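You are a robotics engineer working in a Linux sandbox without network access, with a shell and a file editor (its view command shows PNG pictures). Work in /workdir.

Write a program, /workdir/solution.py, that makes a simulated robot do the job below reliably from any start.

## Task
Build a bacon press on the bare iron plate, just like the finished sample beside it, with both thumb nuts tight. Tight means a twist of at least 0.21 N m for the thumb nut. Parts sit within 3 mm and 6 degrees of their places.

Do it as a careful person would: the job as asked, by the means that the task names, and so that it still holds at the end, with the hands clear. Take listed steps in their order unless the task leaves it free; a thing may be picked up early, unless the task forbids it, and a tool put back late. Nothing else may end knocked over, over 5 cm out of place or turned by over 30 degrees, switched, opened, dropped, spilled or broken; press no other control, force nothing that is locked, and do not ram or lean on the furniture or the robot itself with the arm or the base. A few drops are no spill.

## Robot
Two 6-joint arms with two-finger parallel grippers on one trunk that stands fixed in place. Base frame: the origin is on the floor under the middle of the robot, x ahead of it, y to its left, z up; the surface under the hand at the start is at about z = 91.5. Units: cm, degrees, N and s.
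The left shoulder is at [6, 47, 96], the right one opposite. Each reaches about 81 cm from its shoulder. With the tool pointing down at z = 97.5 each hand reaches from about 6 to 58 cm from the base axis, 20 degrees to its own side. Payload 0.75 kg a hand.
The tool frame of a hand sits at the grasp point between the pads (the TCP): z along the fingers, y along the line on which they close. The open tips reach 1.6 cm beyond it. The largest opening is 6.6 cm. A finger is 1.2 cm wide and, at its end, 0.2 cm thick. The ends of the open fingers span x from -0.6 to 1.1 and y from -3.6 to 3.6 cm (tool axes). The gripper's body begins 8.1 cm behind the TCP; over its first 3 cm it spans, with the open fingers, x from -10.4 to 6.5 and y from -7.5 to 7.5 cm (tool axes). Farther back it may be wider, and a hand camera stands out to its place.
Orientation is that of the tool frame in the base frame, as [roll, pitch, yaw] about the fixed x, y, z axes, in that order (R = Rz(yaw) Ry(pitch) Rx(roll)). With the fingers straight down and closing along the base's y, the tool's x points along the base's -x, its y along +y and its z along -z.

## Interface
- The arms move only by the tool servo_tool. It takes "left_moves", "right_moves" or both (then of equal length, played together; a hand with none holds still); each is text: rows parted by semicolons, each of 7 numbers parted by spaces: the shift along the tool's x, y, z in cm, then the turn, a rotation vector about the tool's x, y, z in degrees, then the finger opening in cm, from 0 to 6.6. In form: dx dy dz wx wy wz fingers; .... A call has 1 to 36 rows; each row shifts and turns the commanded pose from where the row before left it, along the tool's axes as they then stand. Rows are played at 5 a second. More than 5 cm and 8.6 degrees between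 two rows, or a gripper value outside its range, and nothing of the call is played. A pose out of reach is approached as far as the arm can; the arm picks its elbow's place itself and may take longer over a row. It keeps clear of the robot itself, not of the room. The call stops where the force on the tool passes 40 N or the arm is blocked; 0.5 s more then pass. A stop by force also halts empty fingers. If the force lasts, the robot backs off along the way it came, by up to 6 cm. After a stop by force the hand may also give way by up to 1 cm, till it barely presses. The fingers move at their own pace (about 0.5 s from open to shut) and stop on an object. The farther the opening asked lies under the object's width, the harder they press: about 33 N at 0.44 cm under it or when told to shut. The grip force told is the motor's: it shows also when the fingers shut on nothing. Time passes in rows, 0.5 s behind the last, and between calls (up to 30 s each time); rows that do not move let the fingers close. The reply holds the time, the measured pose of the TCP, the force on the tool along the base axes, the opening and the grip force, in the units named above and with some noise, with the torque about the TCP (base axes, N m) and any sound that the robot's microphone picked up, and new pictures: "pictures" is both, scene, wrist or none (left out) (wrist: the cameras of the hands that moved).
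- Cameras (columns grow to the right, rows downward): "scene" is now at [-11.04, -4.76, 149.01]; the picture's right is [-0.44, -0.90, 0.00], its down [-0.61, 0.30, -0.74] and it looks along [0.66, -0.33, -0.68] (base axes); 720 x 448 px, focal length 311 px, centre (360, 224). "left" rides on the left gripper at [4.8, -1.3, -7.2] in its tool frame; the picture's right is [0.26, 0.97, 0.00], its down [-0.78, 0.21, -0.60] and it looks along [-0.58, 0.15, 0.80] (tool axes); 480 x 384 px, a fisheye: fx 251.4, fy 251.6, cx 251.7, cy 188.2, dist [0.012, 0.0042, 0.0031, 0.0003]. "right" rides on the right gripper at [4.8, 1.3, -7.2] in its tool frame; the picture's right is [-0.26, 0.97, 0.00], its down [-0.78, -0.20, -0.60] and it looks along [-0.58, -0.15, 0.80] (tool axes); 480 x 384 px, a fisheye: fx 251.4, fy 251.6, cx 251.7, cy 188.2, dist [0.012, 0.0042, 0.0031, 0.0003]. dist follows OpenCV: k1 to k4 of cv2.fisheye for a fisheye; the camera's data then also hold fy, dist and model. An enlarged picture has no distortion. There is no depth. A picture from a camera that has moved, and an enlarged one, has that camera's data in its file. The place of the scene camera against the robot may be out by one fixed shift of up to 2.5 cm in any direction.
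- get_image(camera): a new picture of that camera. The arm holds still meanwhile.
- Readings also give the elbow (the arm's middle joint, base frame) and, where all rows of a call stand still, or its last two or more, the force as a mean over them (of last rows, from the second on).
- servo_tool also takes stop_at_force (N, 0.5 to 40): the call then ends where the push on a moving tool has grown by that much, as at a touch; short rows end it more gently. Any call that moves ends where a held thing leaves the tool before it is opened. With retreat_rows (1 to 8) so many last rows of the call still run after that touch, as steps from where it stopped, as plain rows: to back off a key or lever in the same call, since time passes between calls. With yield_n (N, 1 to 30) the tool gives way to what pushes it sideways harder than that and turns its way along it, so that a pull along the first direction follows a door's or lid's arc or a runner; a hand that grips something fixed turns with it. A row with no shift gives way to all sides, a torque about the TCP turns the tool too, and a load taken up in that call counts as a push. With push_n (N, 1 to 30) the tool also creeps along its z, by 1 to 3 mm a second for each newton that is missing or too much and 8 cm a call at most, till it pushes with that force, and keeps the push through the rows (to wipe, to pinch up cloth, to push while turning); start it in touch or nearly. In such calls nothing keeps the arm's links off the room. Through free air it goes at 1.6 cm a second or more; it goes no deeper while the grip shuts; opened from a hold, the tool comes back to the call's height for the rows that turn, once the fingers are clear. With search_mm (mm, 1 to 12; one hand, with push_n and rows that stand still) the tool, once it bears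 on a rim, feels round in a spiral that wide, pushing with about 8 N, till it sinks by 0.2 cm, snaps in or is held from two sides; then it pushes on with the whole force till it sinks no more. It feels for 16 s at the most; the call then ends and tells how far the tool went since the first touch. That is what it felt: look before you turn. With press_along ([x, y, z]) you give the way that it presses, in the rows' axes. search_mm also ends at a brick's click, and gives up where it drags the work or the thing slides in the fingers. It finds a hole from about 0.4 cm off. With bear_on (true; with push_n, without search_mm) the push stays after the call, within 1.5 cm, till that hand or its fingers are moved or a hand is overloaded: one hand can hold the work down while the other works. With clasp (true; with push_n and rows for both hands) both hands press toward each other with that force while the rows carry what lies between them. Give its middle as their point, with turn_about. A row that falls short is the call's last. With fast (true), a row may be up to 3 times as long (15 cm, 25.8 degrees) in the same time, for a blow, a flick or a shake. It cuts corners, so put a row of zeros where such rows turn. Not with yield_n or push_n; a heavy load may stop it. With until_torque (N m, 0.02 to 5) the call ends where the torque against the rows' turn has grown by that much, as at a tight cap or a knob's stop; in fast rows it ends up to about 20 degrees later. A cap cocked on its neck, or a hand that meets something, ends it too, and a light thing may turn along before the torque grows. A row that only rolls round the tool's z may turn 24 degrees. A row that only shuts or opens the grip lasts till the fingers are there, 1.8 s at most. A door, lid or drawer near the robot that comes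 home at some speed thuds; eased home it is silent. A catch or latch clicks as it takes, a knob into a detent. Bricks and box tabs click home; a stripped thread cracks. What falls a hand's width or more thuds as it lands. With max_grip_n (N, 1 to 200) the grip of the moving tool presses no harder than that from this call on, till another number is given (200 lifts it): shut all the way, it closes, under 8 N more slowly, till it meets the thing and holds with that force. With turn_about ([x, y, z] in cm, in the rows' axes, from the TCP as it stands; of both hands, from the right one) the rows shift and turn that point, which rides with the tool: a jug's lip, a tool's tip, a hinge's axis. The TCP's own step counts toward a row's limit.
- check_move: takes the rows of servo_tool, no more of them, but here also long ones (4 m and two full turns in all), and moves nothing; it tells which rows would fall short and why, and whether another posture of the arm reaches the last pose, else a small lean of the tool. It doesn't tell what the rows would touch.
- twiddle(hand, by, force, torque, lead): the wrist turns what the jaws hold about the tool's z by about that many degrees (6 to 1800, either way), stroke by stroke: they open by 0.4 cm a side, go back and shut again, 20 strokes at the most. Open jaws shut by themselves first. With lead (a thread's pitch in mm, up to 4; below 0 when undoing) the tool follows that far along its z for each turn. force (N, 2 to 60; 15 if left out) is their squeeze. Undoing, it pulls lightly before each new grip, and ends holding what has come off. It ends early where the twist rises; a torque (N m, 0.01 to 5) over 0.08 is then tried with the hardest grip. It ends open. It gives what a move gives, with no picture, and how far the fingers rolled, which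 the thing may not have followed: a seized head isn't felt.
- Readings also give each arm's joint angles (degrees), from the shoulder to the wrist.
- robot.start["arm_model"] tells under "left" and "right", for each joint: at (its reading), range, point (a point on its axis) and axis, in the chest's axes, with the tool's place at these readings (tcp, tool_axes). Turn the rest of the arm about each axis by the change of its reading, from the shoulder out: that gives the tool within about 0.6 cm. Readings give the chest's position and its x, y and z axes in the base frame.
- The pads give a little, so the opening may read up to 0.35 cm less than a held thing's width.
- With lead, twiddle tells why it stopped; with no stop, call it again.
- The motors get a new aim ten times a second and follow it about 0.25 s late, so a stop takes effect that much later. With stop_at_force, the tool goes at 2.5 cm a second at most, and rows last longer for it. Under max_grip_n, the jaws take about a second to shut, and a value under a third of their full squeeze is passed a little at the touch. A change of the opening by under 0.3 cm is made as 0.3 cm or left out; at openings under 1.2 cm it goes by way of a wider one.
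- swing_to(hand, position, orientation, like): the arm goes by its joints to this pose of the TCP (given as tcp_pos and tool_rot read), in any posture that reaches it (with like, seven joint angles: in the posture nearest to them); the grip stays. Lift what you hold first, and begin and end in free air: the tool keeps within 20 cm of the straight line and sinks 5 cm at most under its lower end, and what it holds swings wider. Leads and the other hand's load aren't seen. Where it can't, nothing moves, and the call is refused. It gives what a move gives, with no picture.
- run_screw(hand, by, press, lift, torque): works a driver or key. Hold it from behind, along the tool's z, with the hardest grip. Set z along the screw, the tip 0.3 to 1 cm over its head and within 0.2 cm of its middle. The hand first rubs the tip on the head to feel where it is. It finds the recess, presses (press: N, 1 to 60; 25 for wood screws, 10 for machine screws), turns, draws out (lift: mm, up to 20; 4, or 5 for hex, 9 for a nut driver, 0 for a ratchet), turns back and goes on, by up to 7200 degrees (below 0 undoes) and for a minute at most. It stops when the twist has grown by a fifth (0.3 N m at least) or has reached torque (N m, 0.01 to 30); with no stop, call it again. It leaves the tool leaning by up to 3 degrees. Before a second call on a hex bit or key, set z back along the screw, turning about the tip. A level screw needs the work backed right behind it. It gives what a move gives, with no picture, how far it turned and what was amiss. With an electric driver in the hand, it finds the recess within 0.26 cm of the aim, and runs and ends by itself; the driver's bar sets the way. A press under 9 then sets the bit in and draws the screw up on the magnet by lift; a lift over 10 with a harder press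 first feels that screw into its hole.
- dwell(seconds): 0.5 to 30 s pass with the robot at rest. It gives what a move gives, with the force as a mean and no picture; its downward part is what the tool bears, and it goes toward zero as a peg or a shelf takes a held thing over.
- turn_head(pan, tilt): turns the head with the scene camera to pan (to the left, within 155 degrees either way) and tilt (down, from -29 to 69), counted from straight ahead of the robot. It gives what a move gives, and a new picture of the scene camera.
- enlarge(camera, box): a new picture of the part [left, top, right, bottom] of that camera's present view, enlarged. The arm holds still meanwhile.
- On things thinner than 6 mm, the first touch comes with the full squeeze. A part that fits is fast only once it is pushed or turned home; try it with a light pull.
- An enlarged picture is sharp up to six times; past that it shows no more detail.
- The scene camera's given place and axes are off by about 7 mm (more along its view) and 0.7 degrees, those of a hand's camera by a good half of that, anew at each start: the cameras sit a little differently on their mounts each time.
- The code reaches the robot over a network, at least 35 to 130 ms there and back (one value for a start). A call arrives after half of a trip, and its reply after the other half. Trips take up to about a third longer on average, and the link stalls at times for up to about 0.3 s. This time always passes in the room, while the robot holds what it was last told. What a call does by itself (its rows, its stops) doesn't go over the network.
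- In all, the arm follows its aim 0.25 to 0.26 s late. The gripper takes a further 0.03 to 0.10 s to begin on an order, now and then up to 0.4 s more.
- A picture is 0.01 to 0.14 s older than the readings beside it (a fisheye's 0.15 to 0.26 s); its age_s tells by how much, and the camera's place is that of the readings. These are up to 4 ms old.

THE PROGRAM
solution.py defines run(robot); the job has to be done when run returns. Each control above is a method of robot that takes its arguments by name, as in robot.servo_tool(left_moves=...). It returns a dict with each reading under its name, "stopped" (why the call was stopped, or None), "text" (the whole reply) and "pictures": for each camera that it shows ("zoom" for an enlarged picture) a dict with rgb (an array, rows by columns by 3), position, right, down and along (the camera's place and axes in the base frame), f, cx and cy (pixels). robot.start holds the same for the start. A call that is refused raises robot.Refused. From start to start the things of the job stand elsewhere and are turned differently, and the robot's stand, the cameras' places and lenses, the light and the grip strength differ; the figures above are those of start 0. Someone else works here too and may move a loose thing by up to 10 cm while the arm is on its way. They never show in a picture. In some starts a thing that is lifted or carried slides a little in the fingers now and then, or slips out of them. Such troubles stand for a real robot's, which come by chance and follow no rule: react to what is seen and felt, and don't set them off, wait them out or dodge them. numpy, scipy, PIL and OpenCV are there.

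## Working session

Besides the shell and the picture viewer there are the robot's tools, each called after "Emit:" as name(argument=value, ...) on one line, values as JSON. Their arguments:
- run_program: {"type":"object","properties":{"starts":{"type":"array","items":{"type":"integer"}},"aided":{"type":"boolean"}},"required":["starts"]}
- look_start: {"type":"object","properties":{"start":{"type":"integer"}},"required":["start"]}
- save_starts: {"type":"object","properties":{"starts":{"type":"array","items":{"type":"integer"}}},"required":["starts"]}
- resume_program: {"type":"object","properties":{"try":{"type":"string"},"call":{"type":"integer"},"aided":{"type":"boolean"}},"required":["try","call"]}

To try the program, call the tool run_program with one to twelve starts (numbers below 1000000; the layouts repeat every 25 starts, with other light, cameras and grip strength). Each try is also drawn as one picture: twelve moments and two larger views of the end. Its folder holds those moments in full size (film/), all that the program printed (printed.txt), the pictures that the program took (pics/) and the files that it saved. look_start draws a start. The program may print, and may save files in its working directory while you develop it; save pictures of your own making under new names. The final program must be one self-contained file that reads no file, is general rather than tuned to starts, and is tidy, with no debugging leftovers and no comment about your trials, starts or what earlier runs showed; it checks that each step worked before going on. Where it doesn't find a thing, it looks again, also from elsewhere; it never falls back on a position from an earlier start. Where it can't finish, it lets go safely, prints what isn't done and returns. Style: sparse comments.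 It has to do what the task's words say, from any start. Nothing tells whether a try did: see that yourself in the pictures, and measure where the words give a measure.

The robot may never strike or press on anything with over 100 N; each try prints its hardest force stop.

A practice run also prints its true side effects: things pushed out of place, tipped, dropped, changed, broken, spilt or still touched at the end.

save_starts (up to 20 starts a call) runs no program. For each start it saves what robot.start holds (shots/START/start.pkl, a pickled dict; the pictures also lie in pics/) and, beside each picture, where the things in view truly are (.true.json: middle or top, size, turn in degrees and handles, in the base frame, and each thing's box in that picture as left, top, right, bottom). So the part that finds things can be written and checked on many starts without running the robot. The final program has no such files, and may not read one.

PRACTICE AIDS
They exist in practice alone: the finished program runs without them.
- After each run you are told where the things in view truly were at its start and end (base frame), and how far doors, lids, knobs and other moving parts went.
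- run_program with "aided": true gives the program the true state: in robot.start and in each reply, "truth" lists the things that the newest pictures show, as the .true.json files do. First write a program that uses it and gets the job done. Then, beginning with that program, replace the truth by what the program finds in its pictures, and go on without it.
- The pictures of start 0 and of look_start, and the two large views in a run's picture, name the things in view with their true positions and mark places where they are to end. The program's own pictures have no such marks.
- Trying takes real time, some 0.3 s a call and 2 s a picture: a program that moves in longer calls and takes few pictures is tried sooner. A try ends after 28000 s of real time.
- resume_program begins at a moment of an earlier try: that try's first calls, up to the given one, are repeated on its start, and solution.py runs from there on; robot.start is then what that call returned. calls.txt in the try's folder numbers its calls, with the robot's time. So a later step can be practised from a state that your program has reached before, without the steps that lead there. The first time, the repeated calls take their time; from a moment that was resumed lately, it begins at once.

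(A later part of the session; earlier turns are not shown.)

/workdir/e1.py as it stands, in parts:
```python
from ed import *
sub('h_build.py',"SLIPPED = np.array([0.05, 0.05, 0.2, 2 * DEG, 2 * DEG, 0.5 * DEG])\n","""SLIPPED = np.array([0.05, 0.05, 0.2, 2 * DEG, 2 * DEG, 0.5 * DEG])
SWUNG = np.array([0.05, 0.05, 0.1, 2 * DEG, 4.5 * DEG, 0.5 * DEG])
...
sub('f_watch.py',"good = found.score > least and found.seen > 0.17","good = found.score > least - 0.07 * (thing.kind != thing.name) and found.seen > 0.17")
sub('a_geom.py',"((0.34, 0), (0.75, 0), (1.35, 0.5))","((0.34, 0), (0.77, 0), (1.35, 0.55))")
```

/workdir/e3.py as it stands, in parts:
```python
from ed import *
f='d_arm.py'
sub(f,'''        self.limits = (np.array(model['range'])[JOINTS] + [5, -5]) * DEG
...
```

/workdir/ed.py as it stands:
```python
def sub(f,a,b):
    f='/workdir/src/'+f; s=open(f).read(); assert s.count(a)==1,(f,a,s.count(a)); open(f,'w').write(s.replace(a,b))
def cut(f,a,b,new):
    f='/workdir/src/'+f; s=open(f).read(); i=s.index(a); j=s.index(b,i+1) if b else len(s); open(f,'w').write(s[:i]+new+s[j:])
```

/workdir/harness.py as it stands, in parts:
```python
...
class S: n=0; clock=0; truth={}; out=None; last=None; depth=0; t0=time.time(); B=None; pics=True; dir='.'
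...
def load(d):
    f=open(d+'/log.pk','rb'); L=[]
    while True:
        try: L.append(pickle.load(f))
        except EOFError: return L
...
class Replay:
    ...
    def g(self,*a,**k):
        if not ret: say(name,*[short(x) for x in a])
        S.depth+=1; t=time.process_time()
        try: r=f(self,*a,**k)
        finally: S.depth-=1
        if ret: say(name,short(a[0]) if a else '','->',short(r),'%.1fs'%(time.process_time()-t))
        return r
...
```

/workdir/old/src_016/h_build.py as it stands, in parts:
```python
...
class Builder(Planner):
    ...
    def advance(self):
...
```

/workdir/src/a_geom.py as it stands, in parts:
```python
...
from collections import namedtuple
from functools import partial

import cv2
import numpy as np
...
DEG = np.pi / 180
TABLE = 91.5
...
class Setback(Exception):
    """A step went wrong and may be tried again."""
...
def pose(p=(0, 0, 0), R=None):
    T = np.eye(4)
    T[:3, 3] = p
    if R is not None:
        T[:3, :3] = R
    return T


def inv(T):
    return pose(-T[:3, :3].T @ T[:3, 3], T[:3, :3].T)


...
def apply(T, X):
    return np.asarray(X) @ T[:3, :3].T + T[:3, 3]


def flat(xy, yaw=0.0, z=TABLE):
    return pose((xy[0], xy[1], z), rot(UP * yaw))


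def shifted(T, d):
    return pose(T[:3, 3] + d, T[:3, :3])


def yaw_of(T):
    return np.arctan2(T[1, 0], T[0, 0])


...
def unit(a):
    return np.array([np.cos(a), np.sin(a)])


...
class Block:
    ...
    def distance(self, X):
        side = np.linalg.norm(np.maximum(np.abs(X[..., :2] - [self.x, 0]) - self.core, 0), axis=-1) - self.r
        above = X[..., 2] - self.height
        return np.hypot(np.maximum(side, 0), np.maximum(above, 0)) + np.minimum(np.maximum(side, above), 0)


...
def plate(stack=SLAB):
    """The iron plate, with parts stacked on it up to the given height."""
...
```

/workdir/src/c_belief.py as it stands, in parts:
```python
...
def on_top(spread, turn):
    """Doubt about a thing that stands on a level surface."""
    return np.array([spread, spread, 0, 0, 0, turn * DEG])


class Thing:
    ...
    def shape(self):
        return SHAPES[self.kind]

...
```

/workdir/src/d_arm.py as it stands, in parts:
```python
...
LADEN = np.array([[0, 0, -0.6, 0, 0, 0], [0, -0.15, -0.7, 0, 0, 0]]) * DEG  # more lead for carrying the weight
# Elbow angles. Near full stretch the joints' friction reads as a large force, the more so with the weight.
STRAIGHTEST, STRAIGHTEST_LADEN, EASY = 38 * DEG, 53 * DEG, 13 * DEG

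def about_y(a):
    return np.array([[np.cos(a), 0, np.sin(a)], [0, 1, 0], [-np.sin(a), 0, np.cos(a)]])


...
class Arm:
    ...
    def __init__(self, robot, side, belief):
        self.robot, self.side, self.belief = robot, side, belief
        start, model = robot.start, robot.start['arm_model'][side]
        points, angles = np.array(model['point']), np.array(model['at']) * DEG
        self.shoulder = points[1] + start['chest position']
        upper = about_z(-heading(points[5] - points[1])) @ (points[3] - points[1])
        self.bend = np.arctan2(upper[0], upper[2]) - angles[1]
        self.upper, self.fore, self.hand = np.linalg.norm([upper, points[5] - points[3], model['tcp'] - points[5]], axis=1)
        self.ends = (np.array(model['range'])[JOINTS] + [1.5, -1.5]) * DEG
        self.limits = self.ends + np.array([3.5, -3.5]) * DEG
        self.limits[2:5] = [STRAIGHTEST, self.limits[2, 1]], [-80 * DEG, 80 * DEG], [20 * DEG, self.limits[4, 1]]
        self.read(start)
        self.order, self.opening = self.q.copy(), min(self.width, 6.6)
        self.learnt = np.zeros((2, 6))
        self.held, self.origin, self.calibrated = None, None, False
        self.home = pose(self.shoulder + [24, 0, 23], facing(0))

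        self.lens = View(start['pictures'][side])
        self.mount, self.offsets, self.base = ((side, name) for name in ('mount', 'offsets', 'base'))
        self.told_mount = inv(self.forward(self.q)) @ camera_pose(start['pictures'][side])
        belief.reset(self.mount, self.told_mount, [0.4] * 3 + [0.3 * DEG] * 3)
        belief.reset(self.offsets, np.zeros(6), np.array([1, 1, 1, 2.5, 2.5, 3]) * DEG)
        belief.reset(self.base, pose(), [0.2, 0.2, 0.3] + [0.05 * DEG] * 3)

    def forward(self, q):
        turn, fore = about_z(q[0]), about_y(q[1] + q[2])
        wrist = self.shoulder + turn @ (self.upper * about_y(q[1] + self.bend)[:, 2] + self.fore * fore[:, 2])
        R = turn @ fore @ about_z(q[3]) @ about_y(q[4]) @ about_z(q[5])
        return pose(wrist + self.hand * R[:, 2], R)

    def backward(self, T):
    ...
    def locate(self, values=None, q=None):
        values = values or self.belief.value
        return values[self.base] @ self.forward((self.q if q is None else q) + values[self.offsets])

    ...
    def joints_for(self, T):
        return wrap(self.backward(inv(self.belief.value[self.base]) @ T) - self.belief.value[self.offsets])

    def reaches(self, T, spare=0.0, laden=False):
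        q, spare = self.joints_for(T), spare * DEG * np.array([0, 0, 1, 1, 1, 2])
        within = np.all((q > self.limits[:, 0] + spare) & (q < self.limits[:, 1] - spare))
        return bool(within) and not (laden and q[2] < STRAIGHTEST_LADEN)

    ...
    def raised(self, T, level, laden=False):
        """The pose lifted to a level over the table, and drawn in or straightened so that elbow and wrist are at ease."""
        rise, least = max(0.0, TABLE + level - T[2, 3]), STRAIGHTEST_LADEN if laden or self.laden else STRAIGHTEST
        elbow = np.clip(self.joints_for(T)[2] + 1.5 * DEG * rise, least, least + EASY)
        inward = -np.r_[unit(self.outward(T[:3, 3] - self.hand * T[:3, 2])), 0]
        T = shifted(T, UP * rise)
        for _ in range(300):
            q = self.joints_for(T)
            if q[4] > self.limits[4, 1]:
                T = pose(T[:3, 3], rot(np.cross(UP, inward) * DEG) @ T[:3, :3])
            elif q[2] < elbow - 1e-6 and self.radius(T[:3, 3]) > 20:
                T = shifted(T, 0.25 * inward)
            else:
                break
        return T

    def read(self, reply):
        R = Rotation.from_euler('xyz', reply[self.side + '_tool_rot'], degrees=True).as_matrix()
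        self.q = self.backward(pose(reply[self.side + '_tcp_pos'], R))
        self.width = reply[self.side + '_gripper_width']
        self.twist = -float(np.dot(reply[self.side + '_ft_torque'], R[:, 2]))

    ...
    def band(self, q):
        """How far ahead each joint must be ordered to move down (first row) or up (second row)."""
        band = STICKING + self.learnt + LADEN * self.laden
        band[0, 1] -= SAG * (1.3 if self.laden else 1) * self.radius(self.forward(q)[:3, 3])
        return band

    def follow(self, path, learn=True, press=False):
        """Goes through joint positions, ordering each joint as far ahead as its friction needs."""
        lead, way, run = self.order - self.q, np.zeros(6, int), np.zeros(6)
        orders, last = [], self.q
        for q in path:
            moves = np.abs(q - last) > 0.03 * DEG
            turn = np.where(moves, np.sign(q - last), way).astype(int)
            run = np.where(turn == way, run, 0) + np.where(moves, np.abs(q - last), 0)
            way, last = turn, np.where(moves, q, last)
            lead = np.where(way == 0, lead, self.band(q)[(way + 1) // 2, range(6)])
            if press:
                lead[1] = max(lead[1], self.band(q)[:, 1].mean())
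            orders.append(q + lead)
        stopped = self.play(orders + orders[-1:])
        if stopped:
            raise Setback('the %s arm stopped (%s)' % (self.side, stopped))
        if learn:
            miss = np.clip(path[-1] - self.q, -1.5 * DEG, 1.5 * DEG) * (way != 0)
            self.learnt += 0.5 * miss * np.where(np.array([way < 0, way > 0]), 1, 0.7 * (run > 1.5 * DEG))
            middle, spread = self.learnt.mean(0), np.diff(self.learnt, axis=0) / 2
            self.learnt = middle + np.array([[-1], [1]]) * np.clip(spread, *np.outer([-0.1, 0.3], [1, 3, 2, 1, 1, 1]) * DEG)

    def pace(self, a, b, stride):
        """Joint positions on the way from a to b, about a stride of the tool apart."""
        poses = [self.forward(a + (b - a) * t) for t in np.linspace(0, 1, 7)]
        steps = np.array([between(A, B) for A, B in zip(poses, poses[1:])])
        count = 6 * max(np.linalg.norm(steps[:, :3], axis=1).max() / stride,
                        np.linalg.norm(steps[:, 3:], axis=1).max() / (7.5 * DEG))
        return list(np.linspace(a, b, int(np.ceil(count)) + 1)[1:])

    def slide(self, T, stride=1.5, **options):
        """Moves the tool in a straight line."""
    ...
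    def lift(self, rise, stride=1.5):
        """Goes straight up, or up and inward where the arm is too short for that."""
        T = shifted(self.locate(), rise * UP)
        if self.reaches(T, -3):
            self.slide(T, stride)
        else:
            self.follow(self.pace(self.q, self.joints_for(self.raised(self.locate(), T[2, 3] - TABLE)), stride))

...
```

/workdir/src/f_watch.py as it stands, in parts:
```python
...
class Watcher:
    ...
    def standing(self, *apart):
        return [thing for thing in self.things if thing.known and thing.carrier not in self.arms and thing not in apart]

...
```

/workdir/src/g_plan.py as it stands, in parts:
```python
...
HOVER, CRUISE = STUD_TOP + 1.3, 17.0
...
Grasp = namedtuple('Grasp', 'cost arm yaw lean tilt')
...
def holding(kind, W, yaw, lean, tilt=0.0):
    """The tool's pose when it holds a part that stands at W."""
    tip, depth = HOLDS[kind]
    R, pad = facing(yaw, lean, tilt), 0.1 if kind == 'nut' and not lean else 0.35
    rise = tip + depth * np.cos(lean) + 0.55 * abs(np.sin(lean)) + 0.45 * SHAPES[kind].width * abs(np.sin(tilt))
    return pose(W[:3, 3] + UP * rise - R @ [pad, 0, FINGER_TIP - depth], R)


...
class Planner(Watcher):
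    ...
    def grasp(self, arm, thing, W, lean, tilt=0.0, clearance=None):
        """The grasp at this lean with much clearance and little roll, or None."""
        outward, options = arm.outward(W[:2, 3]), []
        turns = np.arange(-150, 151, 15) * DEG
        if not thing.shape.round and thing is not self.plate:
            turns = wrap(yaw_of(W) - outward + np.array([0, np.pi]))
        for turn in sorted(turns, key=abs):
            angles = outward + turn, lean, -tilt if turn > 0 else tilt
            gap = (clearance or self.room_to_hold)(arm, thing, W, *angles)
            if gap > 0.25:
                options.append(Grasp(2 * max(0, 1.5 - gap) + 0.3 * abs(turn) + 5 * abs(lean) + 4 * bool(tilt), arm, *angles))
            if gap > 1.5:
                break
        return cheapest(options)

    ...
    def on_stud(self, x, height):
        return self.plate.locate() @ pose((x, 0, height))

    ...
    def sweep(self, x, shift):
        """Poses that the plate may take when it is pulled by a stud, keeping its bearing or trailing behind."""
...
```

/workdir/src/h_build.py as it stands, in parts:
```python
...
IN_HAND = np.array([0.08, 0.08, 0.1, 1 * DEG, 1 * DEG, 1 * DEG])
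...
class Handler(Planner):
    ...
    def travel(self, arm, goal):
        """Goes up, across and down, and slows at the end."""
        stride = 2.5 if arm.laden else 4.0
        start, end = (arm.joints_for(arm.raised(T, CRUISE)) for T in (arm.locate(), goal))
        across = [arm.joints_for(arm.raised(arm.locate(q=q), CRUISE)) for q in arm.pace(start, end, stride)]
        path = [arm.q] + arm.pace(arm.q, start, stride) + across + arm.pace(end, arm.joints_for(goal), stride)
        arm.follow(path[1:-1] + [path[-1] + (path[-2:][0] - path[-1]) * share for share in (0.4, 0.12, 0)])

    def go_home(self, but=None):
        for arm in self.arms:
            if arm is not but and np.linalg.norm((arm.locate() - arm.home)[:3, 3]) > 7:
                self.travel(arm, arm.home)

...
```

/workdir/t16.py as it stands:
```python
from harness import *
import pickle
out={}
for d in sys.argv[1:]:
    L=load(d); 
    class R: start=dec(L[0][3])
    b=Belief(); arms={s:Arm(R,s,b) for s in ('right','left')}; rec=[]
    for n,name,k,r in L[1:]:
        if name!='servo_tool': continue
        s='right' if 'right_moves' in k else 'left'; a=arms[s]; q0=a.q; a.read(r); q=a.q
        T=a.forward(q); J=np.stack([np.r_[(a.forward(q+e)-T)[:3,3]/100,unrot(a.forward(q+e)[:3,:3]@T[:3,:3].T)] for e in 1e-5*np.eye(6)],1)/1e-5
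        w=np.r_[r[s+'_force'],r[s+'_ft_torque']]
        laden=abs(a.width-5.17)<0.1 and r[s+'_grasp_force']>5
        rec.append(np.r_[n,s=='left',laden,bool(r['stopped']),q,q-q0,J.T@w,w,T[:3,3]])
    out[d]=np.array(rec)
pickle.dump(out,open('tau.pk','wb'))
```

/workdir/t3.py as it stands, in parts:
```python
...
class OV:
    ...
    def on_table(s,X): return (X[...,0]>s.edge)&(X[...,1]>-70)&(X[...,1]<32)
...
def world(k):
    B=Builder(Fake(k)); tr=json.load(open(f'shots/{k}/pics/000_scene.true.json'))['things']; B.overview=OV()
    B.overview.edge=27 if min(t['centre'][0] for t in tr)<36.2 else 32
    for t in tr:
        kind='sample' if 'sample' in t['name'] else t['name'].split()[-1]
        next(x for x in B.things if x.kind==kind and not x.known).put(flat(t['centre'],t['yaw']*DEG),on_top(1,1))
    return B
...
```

```bash
cd /workdir; cat > t17.py <<'E'
import pickle,numpy as np
np.set_printoptions(precision=1,suppress=True,linewidth=200)
o=pickle.load(open('tau.pk','rb')); D=np.pi/180
for d in sys.argv[1:] if 0 else ['runs/020_start37','runs/020_start39','runs/020_start48']:
    R=o[d]; r=R[(R[:,2]==1)&(R[:,3]==0)][:26]
    print(d)
    for x in r:
        u=np.array([np.cos(x[4]),np.sin(x[4]),0]); v=np.array([-u[1],u[0],0])
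        print('%4d'%x[0],'q',(x[5:9]/D).round(),'dq',x[11:13]/D,'Fr,Ft,Fz',np.array([x[22:25]@u,x[22:25]@v,x[24]]),'Ty %.2f'%(x[25:28]@v),'tau',x[17:19],'%.1f'%x[20])
E
python t17.py
```

```text
runs/020_start37
 156 q [ 20.  89. -13.  66.] dq [ 0. -0.] Fr,Ft,Fz [-8.5 -0.   1.7] Ty -0.53 tau [-1.1  1.4] 1.1
 157 q [ 19.  85. -12.  71.] dq [-1.4 -3.8] Fr,Ft,Fz [  2.1  -0.8 -14.4] Ty -0.32 tau [6.3 3.6] -0.5
 159 q [30. 66. -8. 74.] dq [ 11.9 -18.9] Fr,Ft,Fz [-14.4  -1.1  -7. ] Ty 0.35 tau [4.1 6. ] 3.4
 161 q [37. 60. -8. 74.] dq [ 6.2 -5.8] Fr,Ft,Fz [-20.2   0.1  -8.5] Ty 0.11 tau [5.4 7.6] 4.4
 162 q [37. 60. -9. 74.] dq [ 0.4 -0.1] Fr,Ft,Fz [-4.5  1.   0.8] Ty 0.47 tau [0.2 1.3] 1.3
 181 q [42. 55. 22. 64.] dq [-0. -0.] Fr,Ft,Fz [-2.4  0.9  4.1] Ty 0.40 tau [-2.  -0.6] 0.7
 182 q [42. 49. 21. 69.] dq [ 0.2 -5.7] Fr,Ft,Fz [ -0.3   0.2 -15.1] Ty -0.29 tau [9.  5.3] 0.7
 193 q [17. 68. 16. 86.] dq [-17.5   4.8] Fr,Ft,Fz [21.1 -0.6 -0.8] Ty -0.30 tau [ 2.3 -3.5] -4.5
 194 q [-19.  87.   3. 114.] dq [-36.1  19. ] Fr,Ft,Fz [10.7  1.4  1.7] Ty -0.32 tau [ 1.6 -1.7] -2.5
 199 q [ -8. 127.  28.  43.] dq [10.8 40. ] Fr,Ft,Fz [ 0.4 -1.6  1.3] Ty 0.38 tau [-0.1 -0.2] 0.2
 201 q [ -4. 123.  16.  47.] dq [ 4.  -4.3] Fr,Ft,Fz [-13.8   0.4   2. ] Ty -0.54 tau [-0.9  3.4] 2.0
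 202 q [ -4. 123.  16.  45.] dq [0.3 0. ] Fr,Ft,Fz [-3.4  2.6 17.8] Ty 0.51 tau [-5.8 -4.1] 0.4
 221 q [  7. 106.   1.  69.] dq [0. 0.] Fr,Ft,Fz [4.8 1.  4.2] Ty -0.48 tau [-2.2 -3.1] -1.4
 222 q [  6. 103.   1.  75.] dq [-1.3 -3.7] Fr,Ft,Fz [  0.9   0.5 -14.7] Ty -0.33 tau [5.  3.4] -0.7
 224 q [21. 59. -1. 99.] dq [ 15.6 -43.8] Fr,Ft,Fz [-20.    0.5 -15. ] Ty 0.39 tau [5.2 7.8] 4.4
 228 q [ 4. 85. -1. 91.] dq [-17.3  26.5] Fr,Ft,Fz [16.8 -1.5  0.1] Ty 0.24 tau [ 1.8 -3.1] -3.1
 231 q [17. 68. -0. 97.] dq [ 12.6 -17.2] Fr,Ft,Fz [-19.1  -0.2 -14.1] Ty -0.31 tau [4.  7.1] 3.4
 233 q [17. 69. -0. 96.] dq [0.5 0.9] Fr,Ft,Fz [ 1.6 -0.2 -0.5] Ty 0.38 tau [0.7 0.3] 0.1
 234 q [17. 71. -0. 94.] dq [0.  1.6] Fr,Ft,Fz [5.7 1.  0.3] Ty 0.32 tau [ 0.6 -0.8] -0.8
 235 q [17. 70.  0. 95.] dq [ 0.  -0.8] Fr,Ft,Fz [-15.8   1.3 -14.9] Ty -0.30 tau [4.9 6.9] 2.7
 236 q [17. 70.  0. 95.] dq [ 0. -0.] Fr,Ft,Fz [-3.  -0.5 -4.4] Ty 0.13 tau [1.8 2. ] 0.7
 237 q [17. 70.  0. 95.] dq [-0.1  0.3] Fr,Ft,Fz [ 4.9  0.6 -0.3] Ty 0.38 tau [ 0.9 -0.4] -0.6
 238 q [17. 72.  0. 93.] dq [-0.5  1.7] Fr,Ft,Fz [18.   1.1 -2.5] Ty 0.16 tau [ 2.7 -2.6] -3.5
 239 q [17. 74.  0. 91.] dq [-0.1  2.1] Fr,Ft,Fz [13.8  0.8  0.9] Ty 0.38 tau [ 0.9 -2.7] -2.4
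 241 q [15. 78.  0. 86.] dq [-2.   4.5] Fr,Ft,Fz [19.6  1.7  1.9] Ty 0.37 tau [ 0.7 -4.4] -3.5
 242 q [14. 79.  0. 85.] dq [-0.3  0.6] Fr,Ft,Fz [ 2.9  0.9 20.4] Ty 0.50 tau [-8.2 -6.4] -0.2
runs/020_start39
 114 q [ 20.  93. -29.  54.] dq [-0.   0.1] Fr,Ft,Fz [-1.3  2.3  5.8] Ty 0.21 tau [-2.6 -1.4] 0.3
 115 q [ 18.  90. -27.  59.] dq [-1.8 -3.1] Fr,Ft,Fz [  0.4   0.4 -14.8] Ty -0.22 tau [7.  4.7] 0.2
 117 q [ 37.  59. -24.  69.] dq [ 19.1 -30.5] Fr,Ft,Fz [-18.4   0.5  -7.6] Ty 0.38 tau [4.9 6.9] 4.3
 119 q [ 43.  53. -23.  69.] dq [ 5.6 -6.2] Fr,Ft,Fz [-12.1  -0.5  -4.7] Ty 0.38 tau [3.5 4.5] 3.0
 120 q [ 43.  54. -23.  68.] dq [-0.1  0.6] Fr,Ft,Fz [34.2 -0.2 -4.8] Ty 0.34 tau [ 2.3 -5.1] -5.9
 138 q [43. 54. 26. 69.] dq [ 0.1 -0.1] Fr,Ft,Fz [-25.8  -0.3   0.8] Ty -0.36 tau [-0.1  4.7] 4.5
 139 q [43. 49. 24. 74.] dq [ 0.4 -4.9] Fr,Ft,Fz [  3.1   1.2 -15.8] Ty -0.23 tau [9.2 4.7] -0.1
 155 q [18. 66. 19. 97.] dq [-16.8   5. ] Fr,Ft,Fz [22.4 -0.8 -0.7] Ty -0.25 tau [ 2.5 -3.6] -4.7
 156 q [ -7. 123. -26.  49.] dq [-25.1  57.4] Fr,Ft,Fz [1.5 0.  0.9] Ty 0.31 tau [-0.  -0.5] 0.0
 158 q [ -1. 117.  -9.  56.] dq [ 6.6 -6.8] Fr,Ft,Fz [-14.5   1.8  -2.8] Ty -0.29 tau [1.1 5.3] 2.6
 159 q [ -1. 117.  -9.  56.] dq [0.1 0.1] Fr,Ft,Fz [ 0.3  4.6 13.6] Ty 0.64 tau [-4.2 -3.5] 0.2
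runs/020_start48
 158 q [ 12. 112. -61.  28.] dq [-0. -0.] Fr,Ft,Fz [-1.5 -0.7  2.5] Ty -0.31 tau [-1.5 -0.8] 0.1
 159 q [  8. 110. -53.  31.] dq [-3.1 -2.1] Fr,Ft,Fz [  2.8  -0.2 -15.7] Ty -0.20 tau [7.5 5. ] -0.1
 161 q [ 41.  58. -42.  54.] dq [ 32.5 -52. ] Fr,Ft,Fz [-24.6   1.   -6.1] Ty 0.33 tau [4.1 7.2] 5.0
 163 q [ 46.  53. -42.  54.] dq [ 5.2 -5.4] Fr,Ft,Fz [-26.3  -0.4  -6.3] Ty 0.14 tau [4.7 7.4] 5.1
 178 q [ 39.  36. -32.  79.] dq [  0.5 -26.5] Fr,Ft,Fz [-30.9  -0.8 -17.8] Ty -0.30 tau [6.8 8.6] 6.7
```

```bash
cd /workdir; ls runs | tr '\n' ' ' | cut -c1-600; ls runs/016_start1/log.pk && python t16.py runs/020_start{37,38,39,40,41,42,43,45,46,47,48} runs/016_start{1,12,15,16,17,2,21,3,4,5,7,9} runs/019_start{29,30,32,35}; cat > t17.py <<'E'
import pickle,numpy as np
np.set_printoptions(precision=1,suppress=True,linewidth=200)
o=pickle.load(open('tau.pk','rb')); D=np.pi/180
for d,R in o.items():
    t=open(d+'/dev.txt').read().split('\n'); ns={int(l[:4]) for l in t if 'STOPPED' in l and 'force on the tool' in l}
    print(d[5:],' '.join('%s%d/%d'%('W' if x[2] else 'u',x[6]/D-x[12]/D,x[30]-91.5) for x in R if int(x[0]) in ns))
A=np.vstack(list(o.values())); A=A[A[:,3]==0]
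F=np.linalg.norm(A[:,22:25],axis=1); Fr=A[:,22]*np.cos(A[:,4])+A[:,23]*np.sin(A[:,4])
for laden in (0,1):
    for lo in range(34,90,4):
        m=(A[:,2]==laden)&(A[:,6]/D>=lo)&(A[:,6]/D<lo+4)
        if m.sum(): print(laden,lo,m.sum(),'in',np.sort(F[m&(Fr>8)])[-4:],'out',np.sort(F[m&(Fr<-8)])[-4:])
E
python t17.py
```

```text
002_start1 004_start0 005_start0 006_start0 007_start0 008_start0 009_start0 010_start0 011_start0 011_start25 012_start0 012_start1 012_start10 012_start11 012_start2 012_start3 012_start4 012_start5 012_start6 012_start7 012_start8 012_start9 013_start0 013_start15 014_start0 014_start15 014_start21 015_start0 016_start1 016_start12 016_start15 016_start16 016_start17 016_start2 016_start21 016_start3 016_start4 016_start5 016_start7 016_start9 017_start21 018_start29 018_start30 018_start32 018_start35 018_start36 019_start29 019_start30 019_start32 019_start35 020_start37 020_start38 020_s
runs/016_start1/log.pk
020_start37 W49/2 W51/1 W53/1 W54/1 W56/1 W58/1 W60/1 W60/2 W61/2
020_start38 W59/2 W60/2 W60/1 W61/1 W36/12 W39/10 W42/9 W43/8 W45/7 W46/6 W48/6 W48/5 W49/5 W49/4 W51/3 W52/2 W53/2 W54/2 W54/2
020_start39 W48/2 W50/2 W51/2 W52/2 W52/2 W54/2 W54/2 W55/2 W56/2 W57/2 W57/2 W58/2 W59/2 W59/4
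020_start40 W51/2 W52/2 W53/2 W54/2 W55/2 W57/2 W57/2 W58/2 W58/2 W59/2 W59/2 W60/2 W60/2 W60/2 W61/2 W61/2 W62/2 W38/12 W42/11
020_start41 
020_start42 
020_start43 
020_start45 W51/2 W52/2 W54/2 W55/2 W56/2 W58/2 W59/2 W61/2 W38/12 W35/12 W34/12 W42/10 W46/11 W38/13 W41/14
020_start46 W55/2 W56/2 W57/2 W58/2 W59/2 W59/2 W60/2 W60/2 W61/2 W35/12 W41/11 W41/10 W43/9 W45/7 W48/6 W49/6 W50/5 W51/4 W53/4
020_start47 W58/3 W60/3 W60/2 W61/2 W62/3 W36/12 W43/12 W36/13 W36/12 W36/14
020_start48 W52/2 W53/2 W54/2 W55/2 W56/2 W56/2 W57/2 W58/2 W58/2 W59/2 W60/2 W60/2 W61/2 W62/2 W36/13 W40/11 W43/10 W44/9
016_start1 W54/1 W55/1 W56/1 W58/1 W60/1 W61/1
016_start12 W53/1 W55/1 W59/1 W61/1 W63/1 u73/8
016_start15 W58/1 W61/2 W62/2 W63/2 W65/2
016_start16 u117/2
016_start17 
016_start2 
016_start21 
016_start3 W54/1 W55/1 W56/1
016_start4 
016_start5 
016_start7 W57/1 W60/1 W61/1
016_start9 
019_start29 W47/3 W50/4
019_start30 
019_start32 
019_start35 Traceback (most recent call last):
  File "/workdir/t17.py", line 7, in <module>
    A=np.vstack(list(o.values())); A=A[A[:,3]==0]
    return _nx.concatenate(arrs, 0, dtype=dtype, casting=casting)
           ~~~~~~~~~~~~~~~^^^^^^^^^^^^^^^^^^^^^^^^^^^^^^^^^^^^^^^
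ValueError: all the input array dimensions except for the concatenation axis must match exactly, but along dimension 1, the array at index 0 has size 31 and the array at index 16 has size 0
```

```bash
cd /workdir; sed -i 's/A=np.vstack(list(o.values()))/A=np.vstack([v for v in o.values() if len(v)])/' t17.py; python t17.py | tail -28
```

```text
0 34 11 in [] out [26.8 26.8 27.9 27.9]
0 38 16 in [26.2 28.1 29.2 29.8] out [24.8 28.2 28.8 29.9]
0 42 28 in [14.3 16.3 26.4 28.3] out [26.6 27.4 28.4 28.8]
0 46 91 in [27.7 28.  28.1 29.5] out [25.3 25.5 25.7 27.9]
0 50 157 in [27.1 27.5 27.5 28.1] out [24.1 24.9 25.3 25.3]
0 54 204 in [25.6 26.1 26.5 26.6] out [23.9 24.  24.7 25.9]
0 58 200 in [24.3 24.7 24.8 24.9] out [22.3 22.6 22.6 23.5]
0 62 290 in [23.8 23.9 24.2 24.2] out [21.5 21.9 21.9 22.9]
0 66 458 in [22.1 22.7 23.2 23.5] out [20.8 20.9 21.7 26.5]
0 70 493 in [21.6 21.8 23.3 23.5] out [19.7 20.2 20.5 21.3]
0 74 479 in [22.1 23.5 24.2 24.7] out [18.1 18.1 18.2 19. ]
0 78 401 in [22.7 23.  25.4 26.6] out [20.  20.4 21.1 24.1]
0 82 736 in [19.8 20.8 21.7 23.4] out [15.6 15.6 16.3 17.4]
0 86 314 in [22.1 22.3 23.2 23.4] out [15.  15.  15.  17.1]
1 34 9 in [] out [33.9 34.8 35.7 35.9]
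1 38 4 in [] out [28.  28.1 29.  34.3]
1 42 1 in [] out [26.6]
1 46 3 in [] out [31.4]
1 50 16 in [31.5 33.  34.6] out [25.8 25.9 27.1 27.6]
1 54 17 in [18.1 18.4 20.4 21.2] out [23.2 25.1 25.7 25.8]
1 58 23 in [24.  25.5 26.2 26.6] out [24.2 24.3 25.  25.4]
1 62 18 in [22.9 24.3 24.4 26.2] out [20.5 20.7 20.8 26.5]
1 66 39 in [23.5 23.5 24.5 25.4] out [23.8 23.8 24.1 24.3]
1 70 34 in [21.5 21.9 21.9 22.4] out [21.3 23.7]
1 74 22 in [18.3 19.5 20.4 21.5] out [20.3 20.9 21.8 21.9]
1 78 59 in [19.  19.3 19.7 20.5] out [23.  23.2 24.6 25.1]
1 82 60 in [18.6 19.5 19.5 20.2] out [20.7 21.5 21.9 22.5]
1 86 29 in [17.3 18.5 18.6 19.6] out [ 8.7 17.1 19.2 21.9]
```

```bash
cd /workdir; tail -32 runs/020_start43/dev.txt | cut -c1-260 | head -14;  grep -n "survey\|PRINT\|plan_" runs/020_start44/dev.txt | head -14 | cut -c1-330; n=$(grep -n "STOPPED" runs/020_start43/dev.txt | head -1 | cut -d: -f1); sed -n "$((n-6)),$((n+26))p" runs/020_start43/dev.txt | grep -v offsets | cut -c1-220
```

```text
 199 234.2   offsets [-1.03 -0.05 -0.26  3.87 -0.42  0.36] [ 0.18 -0.6   0.46  0.22  0.55 -1.79] scene [-0.8   2.92  0.59] plate true [ 47.7 -33.8  96.9] err [ 0.3  -0.    0.05] yaw 0.0 tilt 0/0.0
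 199 234.2 plan_mount weight[51.   9.5] -> None 0.0s
 199 234.2 plan_relay weight[51.   9.5] -> None 0.3s
 199 234.2 PRINT Setback: no weight can be reached.
 199 234.2 recover
 203 234.2 survey 0.6s real 385 plate[ 48.  -33.8] sample[62.1 12.8] weight[51.   9.5] spacer[ 54.1 -53.7] spacer[ 39.  -35.8] shield[40.8 15.4] ferrule[ 38.1 -18.3] ferrule[ 45.9 -55.7] grip[ 62.7 -23.2] nut[ 38.5 -22.7] nut[ 38.3 -12.4]
 203 234.2   offsets [-1.03 -0.06 -0.26  3.87 -0.42  0.36] [ 0.18 -0.6   0.46  0.22  0.55 -1.79] scene [-0.81  2.93  0.59] plate true [ 47.7 -33.8  96.9] err [ 0.3  -0.    0.05] yaw 0.0 tilt 0/0.0
 203 234.2 plan_mount weight[51.   9.5] -> None 0.0s
 203 234.2 plan_relay weight[51.   9.5] -> None 0.3s
 203 234.2 PRINT Setback: no weight can be reached.
 203 234.2 recover
 207 234.2 survey 0.6s real 391 plate[ 48.  -33.8] sample[62.1 12.8] weight[51.   9.5] spacer[ 54.1 -53.7] spacer[ 39.  -35.8] shield[40.8 15.4] ferrule[ 38.1 -18.3] ferrule[ 45.9 -55.7] grip[ 62.7 -23.2] nut[ 38.5 -22.7] nut[ 38.3 -12.4]
 207 234.2   offsets [-1.03 -0.06 -0.26  3.87 -0.42  0.36] [ 0.18 -0.6   0.46  0.22  0.55 -1.79] scene [-0.8   2.94  0.6 ] plate true [ 47.7 -33.8  96.9] err [ 0.31 -0.    0.05] yaw 0.0 tilt 0/0.0
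 207 234.2 plan_mount weight[51.   9.5] -> None 0.0s
2:   6   4.8 survey 1.4s real 10 plate[59.9 -3.9] sample[64.7 19.4] weight[52.4 20.7] spacer[ 41.8 -10.5] spacer[ 41.1 -19.2] shield[41.5 18. ] ferrule[ 47.  -20.3] ferrule[ 40.6 -28.5] grip[ 59.7 -21.4] nut[43.2  6.7] nut[41.8 -0.8]
25:  20  25.8 survey 0.6s real 43 plate[58.4 -4.3] sample[63. 19.] weight[50.7 20. ] spacer[ 40.3 -10.9] spacer[ 39.6 -19.6] shield[39.9 17.4] ferrule[ 45.5 -20.6] ferrule[ 39.1 -28.9] grip[ 58.  -21.9] nut[41.6  6.2] nut[40.3 -1.2]
28:  20  25.8 PRINT Setback: there is no way to bring the plate within reach.
30:  24  25.8 survey 0.7s real 49 plate[58.4 -4.3] sample[62.9 19. ] weight[50.6 20. ] spacer[ 40.2 -10.9] spacer[ 39.6 -19.6] shield[39.8 17.4] ferrule[ 45.5 -20.6] ferrule[ 39.1 -28.8] grip[ 58.  -21.8] nut[41.6  6.2] nut[40.2 -1.2]
33:  24  25.8 PRINT Setback: there is no way to bring the plate within reach.
35:  28  25.8 survey 0.6s real 56 plate[58.4 -4.3] sample[62.8 19. ] weight[50.5 20. ] spacer[ 40.2 -10.9] spacer[ 39.5 -19.5] shield[39.8 17.3] ferrule[ 45.5 -20.5] ferrule[ 39.1 -28.8] grip[ 58.  -21.8] nut[41.5  6.2] nut[40.2 -1.2]
38:  28  25.8 PRINT Setback: there is no way to bring the plate within reach.
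40:  32  25.8 survey 0.6s real 63 plate[58.3 -4.2] sample[62.8 19. ] weight[50.4 20. ] spacer[ 40.1 -10.8] spacer[ 39.5 -19.5] shield[39.7 17.3] ferrule[ 45.4 -20.5] ferrule[ 39.1 -28.7] grip[ 57.9 -21.7] nut[41.4  6.2] nut[40.1 -1.2]
43:  32  25.8 PRINT Setback: there is no way to bring the plate within reach.
45:  36  25.8 survey 0.6s real 71 plate[58.3 -4.2] sample[62.7 19.1] weight[50.3 20. ] spacer[ 40.1 -10.8] spacer[ 39.5 -19.5] shield[39.6 17.4] ferrule[ 45.4 -20.5] ferrule[ 39.  -28.7] grip[ 57.9 -21.7] nut[41.4  6.2] nut[40.  -1.2]
48:  36  25.8 PRINT Setback: there is no way to bring the plate within reach.
50:  40  25.8 survey 0.6s real 77 plate[58.2 -4.1] sample[62.6 19.1] weight[50.3 20.1] spacer[ 40.1 -10.8] spacer[ 39.5 -19.4] shield[39.5 17.4] ferrule[ 45.4 -20.4] ferrule[ 39.  -28.7] grip[ 57.9 -21.6] nut[41.3  6.3] nut[40.  -1.1]
53:  40  25.8 PRINT Setback: there is no way to bring the plate within reach.
55:  44  25.8 survey 0.6s real 85 plate[58.2 -4.1] sample[62.6 19.2] weight[50.2 20.1] spacer[ 40.  -10.7] spacer[ 39.4 -19.4] shield[39.5 17.4] ferrule[ 45.4 -20.4] ferrule[ 39.  -28.6] grip[ 57.9 -21.6] nut[41.3  6.3] nut[40.  -1.1]
 129 183.4  see weight OK 0.77 0.93 sd [0.12 0.06 0.08] d [-0.   -0.02  0.06] [-0.2 -0.1 -0. ] true [50.9 17.2 92.1] err [-0.21  0.26 -0.  ] yaw 0.1 tilt 0/0.0
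 130 184.9  go l 2 [50.98 18.75 94.07] miss [ 0.02  0.11 -0.08] [ 0.1 -0.   0.2 -0.1 -0.1  0.1] F [2. 0. 5.] w 6.61
 131 184.9  see weight OK 0.73 0.88 sd [0.1  0.06 0.07] d [ 0.   -0.01  0.03] [-0.1 -0.1 -0. ] true [50.9 17.2 92.1] err [-0.21  0.27 -0.  ] yaw 0.1 tilt 0/0.0
 132 186.6  go l 3 [50.84 18.02 93.73] miss [ 0.03 -0.    0.2 ] [ 0.  -0.1 -0.3 -0.   0.3  0. ] F [2. 1. 5.] w 6.61
 133 187.7  go l 1 [50.86 18.02 93.69] miss [ 0.05 -0.    0.16] [ 0.1 -0.  -0.2 -0.2  0.2  0.3] F [5. 2. 8.] w 6.57
 134 189.2  grip 0.0 w 5.17 25.6 moved [ 0.03 -0.01 -0.01]
 135 191.5  STOPPED stopped in row 5 (left hand): the held thing left the tool; the commanded pose is now the measured one
 135 191.5  go l 3 [51.16 17.83 97.88] miss [ 0.27 -0.17  1.2 ] [-0.1 -0.7 -1.1  0.2  0.1  0.2] F [ 1. -1.  1.] w 0.0
 135 191.5 PRINT Setback: the left arm stopped (stopped in row 5 (left hand): the held thing left the tool; the commanded pose is now the measured one).
 135 191.5 recover
 136 192.5  grip 1.6 w 1.6 0.1 moved [ 0.   -0.   -0.01]
 137 194.5  go l 6 [ 50.96  17.8  107.44] miss [-0.2  -0.04  0.74] [ 0.  -1.1  0.7 -0.5 -0.5  0.5] F [-18.   5.  -7.] w 1.6
 138 199.3 go l 20 [ 29.53  47.09 119.17] miss [-0.46  0.1   0.18] [ 1.  -1.   0.5 -1.  -0.   0.4] F [9. 0. 5.] w 1.6
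 142 199.3 survey 0.7s real 284 plate[ 48.  -33.9] sample[62.2 12.9] weight[51.5 17.4] spacer[ 54.  -53.8] spacer[ 39.  -35.9] shield[40.9 15.5] ferrule[ 38.1 -18.4] ferrule[ 45.8 -55.8] grip[ 62.7 -23.3] nut[ 38.5 -22.8
 142 199.3 examine weight[51.5 17.4]
 143 204.4  go l 11 [ 40.63  24.32 108.79] miss [ 0.07 -0.19  0.29] [-0.4  0.1 -0.7  0.5  0.1 -0.8] F [-11.   9.  -6.] w 6.61
 144 204.4  see shield OK 0.61 0.79 sd [0.47 0.64 0.66] d [ 0.28  0.03 -0.08] [ 0.  -0.1  0.1] true [41.  15.2 92. ] err [-0.1   0.39 -0.  ] yaw 0.5 tilt 0/0.0
 145 204.4  see weight OK 0.76 1.00 sd [0.84 0.85 0.28] d [-0.01 -0.05  0.08] [-0.   0.   0.1] true [51.4 17.1 92.1] err [0.07 0.41 0.  ] yaw 0.5 tilt 0/0.0
 145 204.4  IDENT weight {'weight': '0.76/1.00'} true [51.4 17.1 92.1] err [0.07 0.41 0.  ] yaw 0.5 tilt 0/0.0
 146 208.2 go l 11 [ 29.82  46.98 118.9 ] miss [-0.17 -0.01 -0.09] [ 0.5 -0.4  0.6 -0.7 -0.2  0.1] F [11. -1.  8.] w 6.61
 150 208.2 survey 0.6s real 299 plate[ 48.  -33.8] sample[62.2 12.9] weight[51.5 17.4] spacer[ 54.  -53.8] spacer[ 39.  -35.9] shield[40.9 15.5] ferrule[ 38.1 -18.3] ferrule[ 45.8 -55.8] grip[ 62.7 -23.3] nut[ 38.5 -22.8
 150 208.2 plan_mount weight[51.5 17.4] -> None 0.0s
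 150 208.2 plan_relay weight[51.5 17.4] -> (18.14,(5.30,left,-1.82,0.52,0.00),T[42.  -4.  91.5],(2.68,left,-1.18,0.52,0.00)) 1.1s
 150 208.2 take weight[51.5 17.4] (5.30,left,-1.82,0.52,0.00)
 151 216.2  go l 23 [51.93 19.15 96.47] miss [-0.01 -0.19 -0.06] [-0.3  0.2 -0.3  0.2  0.  -0.1] F [2. 0. 5.] w 6.61
 152 216.2  see weight FAIL 0.31 0.81 sd [0.39 0.41 0.3 ] d [0. 0. 0.] [0. 0. 0.] true [50.9  9.3 92.1] err [ 0.55  8.13 -0.  ] yaw -0.5 tilt 0/0.0
 153 216.2  see weight FAIL 0.31 0.91 sd [0.95 0.91 0.58] d [0. 0. 0.] [0. 0. 0.] true [50.9  9.3 92.1] err [ 0.55  8.13 -0.  ] yaw -0.5 tilt 0/0.0
 153 216.2 PRINT Setback: the weight is not where it was.
 153 216.2 recover
 154 218.9  go l 7 [ 52.05  19.15 106.69] miss [-0.    0.   -0.01] [-0.1 -0.  -0.   0.3 -0.   0.2] F [-22.   8. -10.] w 6.61
 155 223.5 go l 19 [ 29.86  47.05 118.99] miss [-0.13  0.06 -0.  ] [ 0.7 -0.2  0.2 -0.8  0.   0.8] F [10. -1.  8.] w 6.61
```

```bash
cd /workdir; cat > e2.py <<'E'
from ed import *
sub('a_geom.py',"from functools import partial\n","from functools import partial\nfrom itertools import groupby\n")
cut('d_arm.py',"# Elbow angles.","\n\ndef about_y",'''# Elbow angles, without and with the weight: near full stretch the joints' friction reads as a large force.
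STRAIGHTEST, STRAINED, AT_EASE = np.array([[38, 43], [34, 56], [51, 67]]) * DEG
''')
sub('d_arm.py',"[STRAIGHTEST, self.limits[2, 1]]","[STRAIGHTEST[0], self.limits[2, 1]]")
sub('d_arm.py',"return bool(within) and not (laden and q[2] < STRAIGHTEST_LADEN)","return bool(within) and not (laden and q[2] < STRAIGHTEST[1])")
sub('d_arm.py',"""        rise, least = max(0.0, TABLE + level - T[2, 3]), STRAIGHTEST_LADEN if laden or self.laden else STRAIGHTEST
        elbow = np.clip(self.joints_for(T)[2] + 1.5 * DEG * rise, least, least + EASY)
""","""        rise, load = max(0.0, TABLE + level - T[2, 3]), int(laden or self.laden)
        elbow = np.clip(self.joints_for(T)[2] + 1.5 * DEG * rise, STRAIGHTEST[load], AT_EASE[load])
""")
cut('d_arm.py',"    def follow(","            moves = ",'''    def in_turns(self, path, least):
        """The path, each position with the joints that rest there.

        Where the elbow is straighter than least, it takes turns with the shoulder instead of working against it."""
        def strained(ends):
            return np.prod((ends[1] - ends[0])[1:3]) < 0 and min(ends[0][2], ends[1][2]) < least

        for hard, run in groupby(zip([self.q] + path, path), strained):
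            run = list(run)
            if not hard:
                yield from ((q, []) for _, q in run)
                continue
            a, b = run[0][0], run[-1][1]
            middle = (a + b) / 2
            R, wrist = self.forward(middle)[:3, :3], pose((0, 0, -self.hand))
            middle[1:3] = np.minimum(a, b)[1:3]
            corner = self.backward(pose((self.forward(middle) @ wrist)[:3, 3], R) @ inv(wrist))
            shares = np.r_[np.sin(np.linspace(0, np.pi / 2, len(run) + 2)[1:]) ** 2, 1]
            for start, end in ((a, corner), (corner, b)):
                yield from ((start + (end - start) * t, [1 + np.abs(end - start)[1:3].argmin()]) for t in shares)

    def follow(self, path, learn=True, press=False, quick=False):
        """Goes through joint positions, ordering each joint as far ahead as its friction needs."""
        lead, way, run = self.order - self.q, np.zeros(6, int), np.zeros(6)
        orders, last = [], self.q
        for q, resting in self.in_turns(path, STRAINED[int(self.laden)] + 10 * DEG * quick):
''')
sub('d_arm.py',"""            if press:
                lead[1]""","""            lead[resting] = self.band(q).mean(0)[resting]
            if press:
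                lead[1]""")
sub('d_arm.py',"if self.reaches(T, -3):\n            self.slide(T, stride)","if self.reaches(T, -3, self.laden):\n            self.slide(T, stride)")
sub('d_arm.py',"T[2, 3] - TABLE)), stride))","T[2, 3] - TABLE)), stride), quick=True)")
cut('h_build.py','        """Goes up, across',"        stride = 2.5",'        """Goes up, across and down, slowly at both ends."""\n')
cut('h_build.py',"        arm.follow(path[1:-1]","\n    def go_home",'''        first, last = ([a + (b - a) * share for share in (0.4, 0.12)] for a, b in (path[:2], path[:-3:-1]))
        arm.follow(first[::-1] + path[1:-1] + last + path[-1:], quick=True)
''')
E
python e2.py; grep -n "def travel" -A10 src/h_build.py; cat t3.py
```

```text
13:    def travel(self, arm, goal):
14-        """Goes up, across and down, slowly at both ends."""
15-        stride = 2.5 if arm.laden else 4.0
16-        start, end = (arm.joints_for(arm.raised(T, CRUISE)) for T in (arm.locate(), goal))
17-        across = [arm.joints_for(arm.raised(arm.locate(q=q), CRUISE)) for q in arm.pace(start, end, stride)]
18-        path = [arm.q] + arm.pace(arm.q, start, stride) + across + arm.pace(end, arm.joints_for(goal), stride)
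19-        first, last = ([a + (b - a) * share for share in (0.4, 0.12)] for a, b in (path[:2], path[:-3:-1]))
20-        arm.follow(first[::-1] + path[1:-1] + last + path[-1:], quick=True)
21-
22-    def go_home(self, but=None):
23-        for arm in self.arms:
# offline planner test on true layouts
from harness import *
import json
S.out=sys.stdout
class Fake:
    def __init__(s,k): s.start=pickle.load(open(f'shots/{k}/start.pkl','rb'))
    def turn_head(s,**k): return s.start
class OV:
    bare=None
    def on_table(s,X): return (X[...,0]>s.edge)&(X[...,1]>-70)&(X[...,1]<32)
    def at(s,im,X): return np.ones(X.shape[:-1])
def world(k):
    B=Builder(Fake(k)); tr=json.load(open(f'shots/{k}/pics/000_scene.true.json'))['things']; B.overview=OV()
    B.overview.edge=27 if min(t['centre'][0] for t in tr)<36.2 else 32
    for t in tr:
        kind='sample' if 'sample' in t['name'] else t['name'].split()[-1]
        next(x for x in B.things if x.kind==kind and not x.known).put(flat(t['centre'],t['yaw']*DEG),on_top(1,1))
    return B
if __name__=='__main__':
  for k in map(int,sys.argv[1:] or range(25)):
    B=world(k); acts=[]; t0=time.time(); S.out=open('/dev/null','w')
    for a in B.arms: a.calibrated=True
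    def take(part,g): g.arm.held=part; acts.append('%s:%s%d%s'%(g.arm.side[0],part.kind[:2],round(g.lean/DEG),'t'*bool(g.tilt)))
    def put_down(arm,W,yaw): arm.held.put(flat(W[:2,3],yaw),on_top(1,1)); arm.held=None; acts[-1]+='>%d,%d'%tuple(W[:2,3])
    def mount(part,x,seat,yaw): B.right.held=None; part.put(pose((x,0,seat)),IN_HAND,B.plate); B.mounted.append(part); B.tight+=[part]*(part.kind=='nut'); acts[-1]+='!'
    def pull(x,g,shift): arm,lean=g.arm,g.lean; B.plate.put(shifted(B.plate.locate(),shift),on_top(1,1)); acts.append('%s:PULL%d>%d,%d'%(arm.side[0],round(lean/DEG),*B.plate.xy))
    B.take,B.put_down,B.mount,B.pull=take,put_down,mount,pull
    try:
        while len(B.mounted)<9 and len(acts)<25: B.advance()
    except Setback as e: acts.append('SETBACK %s'%e)
    print(k,len(acts),'%.0fs'%(time.time()-t0),' '.join(acts),flush=True)
```

```bash
cd /workdir; cat > e3.py <<'E'
from ed import *
sub('d_arm.py',"int(np.ceil(count)) + 1)[1:])\n\n    def slide","int(np.ceil(count - 0.02)) + 1)[1:])\n\n    def slide")
sub('h_build.py',"""        first, last = ([a + (b - a) * share for share in (0.4, 0.12)] for a, b in (path[:2], path[:-3:-1]))
        arm.follow(first[::-1] + path[1:-1] + last + path[-1:], quick=True)
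""","""        if len(path) > 1:
            first, last = ([a + (b - a) * share for share in (0.4, 0.12)] for a, b in (path[:2], path[:-3:-1]))
            arm.follow(first[::-1] + path[1:-1] + last + path[-1:], quick=True)
""")
sub('g_plan.py',"""                options.append(Grasp(2 * max(0, 1.5 - gap) + 0.3 * abs(turn) + 5 * abs(lean) + 4 * bool(tilt), arm, *angles))
""","""                cost = 2 * max(0, 1.5 - gap) + 0.3 * abs(turn) + 5 * abs(lean) + 4 * bool(tilt)
                if thing.kind == 'weight':
                    cost += 15 * max(0, STRAINED[1] - arm.joints_for(holding('weight', W, *angles))[2])
                options.append(Grasp(cost, arm, *angles))
""")
E
python e3.py; cat > t18.py <<'E'
# Monte Carlo of the planner: estimate bias and things moved by someone else
from t3 import *
import harness, random
def simulate(k,seed,verbose=False):
    rng=np.random.default_rng(seed*100+k); B=world(k); acts=[]; t0=time.time(); S.out=open('/dev/null','w')
    bias=rng.normal(0,0.7,2)*bool(seed)
    for t in B.things:
        if t.known: t.put(shifted(t.locate(),np.r_[bias,0]),on_top(1,1))
    B.sought=[B.sample]
    for a in B.arms: a.calibrated=True
    moves=[1] if seed else []
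    def take(part,g):
        if moves and rng.random()<(0.5 if part.name=='weight' else 0.15):
            moves.pop()
            for _ in range(200):
                W=flat(part.xy+rng.uniform(5,10)*unit(rng.uniform(0,7)),yaw_of(part.locate())); X=apply(W,part.shape.foot)
                if min(o.distance(X).min() for o in B.standing(part))>1.5 and B.overview.on_table(X-[2,0,0]).all() and X[:,0].max()<66:
                    part.put(W,on_top(1,1)); acts.append('MOVED:%s>%d,%d'%(part.kind[:2],*part.xy)); raise Setback('moved')
        g.arm.held=part; part.carrier=None; g.arm.origin=(part.locate(),g); acts.append('%s:%s%d%s'%(g.arm.side[0],part.kind[:2],round(g.lean/DEG),'t'*bool(g.tilt)))
        if part.kind=='weight': acts[-1]+='(e%d)'%(g.arm.joints_for(holding('weight',part.locate(),*g[2:]))[2]/DEG)
    def put_down(W,g,righting=False):
        arm=g.arm; part=arm.held; part.put(flat(W[:2,3],g.yaw),on_top(1,1)); arm.held=None; acts[-1]+='>%d,%d'%tuple(W[:2,3])
        if part.kind=='weight': acts[-1]+='(e%d)'%(g.arm.joints_for(holding('weight',W,*g[2:]))[2]/DEG)
    def mount(part,x,seat,g):
        if part.kind=='weight': acts[-1]+='(m%d)'%(g.arm.joints_for(holding('weight',B.on_stud(0,HOVER),*g[2:]))[2]/DEG)
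        B.right.held=None; part.put(pose((x,0,seat)),IN_HAND,B.plate); B.mounted.append(part); B.tight+=[part]*(part.kind=='nut'); acts[-1]+='!'
    def pull(x,g,shift):
        arm,lean=g.arm,g.lean; P=B.sweep(x,shift)[-1-(rng.random()<.5)]; B.plate.put(P,on_top(1,1)); acts.append('%s:PULL%d>%d,%d'%(arm.side[0],round(lean/DEG),*B.plate.xy))
    B.take,B.put_down,B.mount,B.pull=take,put_down,mount,pull
    while len(B.mounted)<9 and len(acts)<30:
        try: B.advance()
        except Setback as e:
            if str(e)!='moved': acts.append('SETBACK %s'%e); break
    print('OK  ' if len(B.mounted)==9 else 'FAIL',k,seed,len(acts),'%.0fs'%(time.time()-t0),' '.join(acts),flush=True)
    return B
if __name__=='__main__':
    for seed in map(int,sys.argv[1].split(',')):
        for k in map(int,sys.argv[2:] or range(25)): simulate(k,seed)
E
export OMP_NUM_THREADS=1 OPENBLAS_NUM_THREADS=1; (timeout 560 python t18.py 1,2 > mc1.txt 2>&1 & timeout 560 python t18.py 3,4 > mc2.txt 2>&1; wait); cat mc1.txt mc2.txt | cut -c1-4 | sort | uniq -c; grep -hv "^OK" mc1.txt mc2.txt | cut -c1-260; cat mc1.txt mc2.txt | grep -o "(m[0-9]*)" | sort | uniq -c | head -8 | tr '\n' ' '; cat mc1.txt mc2.txt | grep -o "(e[0-9]*)" | sort | uniq -c | grep "e[45].)" | tr '\n' ' '
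```

```text
    100 OK  
      2 (m54)       1 (m56)       4 (m58)       2 (m59)       6 (m60)       9 (m61)       7 (m62)       6 (m63)       1 (e43)       2 (e44)       3 (e48)       6 (e49)       9 (e50)       5 (e51)      18 (e52)      10 (e53)      11 (e54)      12 (e55)      13 (e56)      14 (e57)      17 (e58)      20 (e59) 
```

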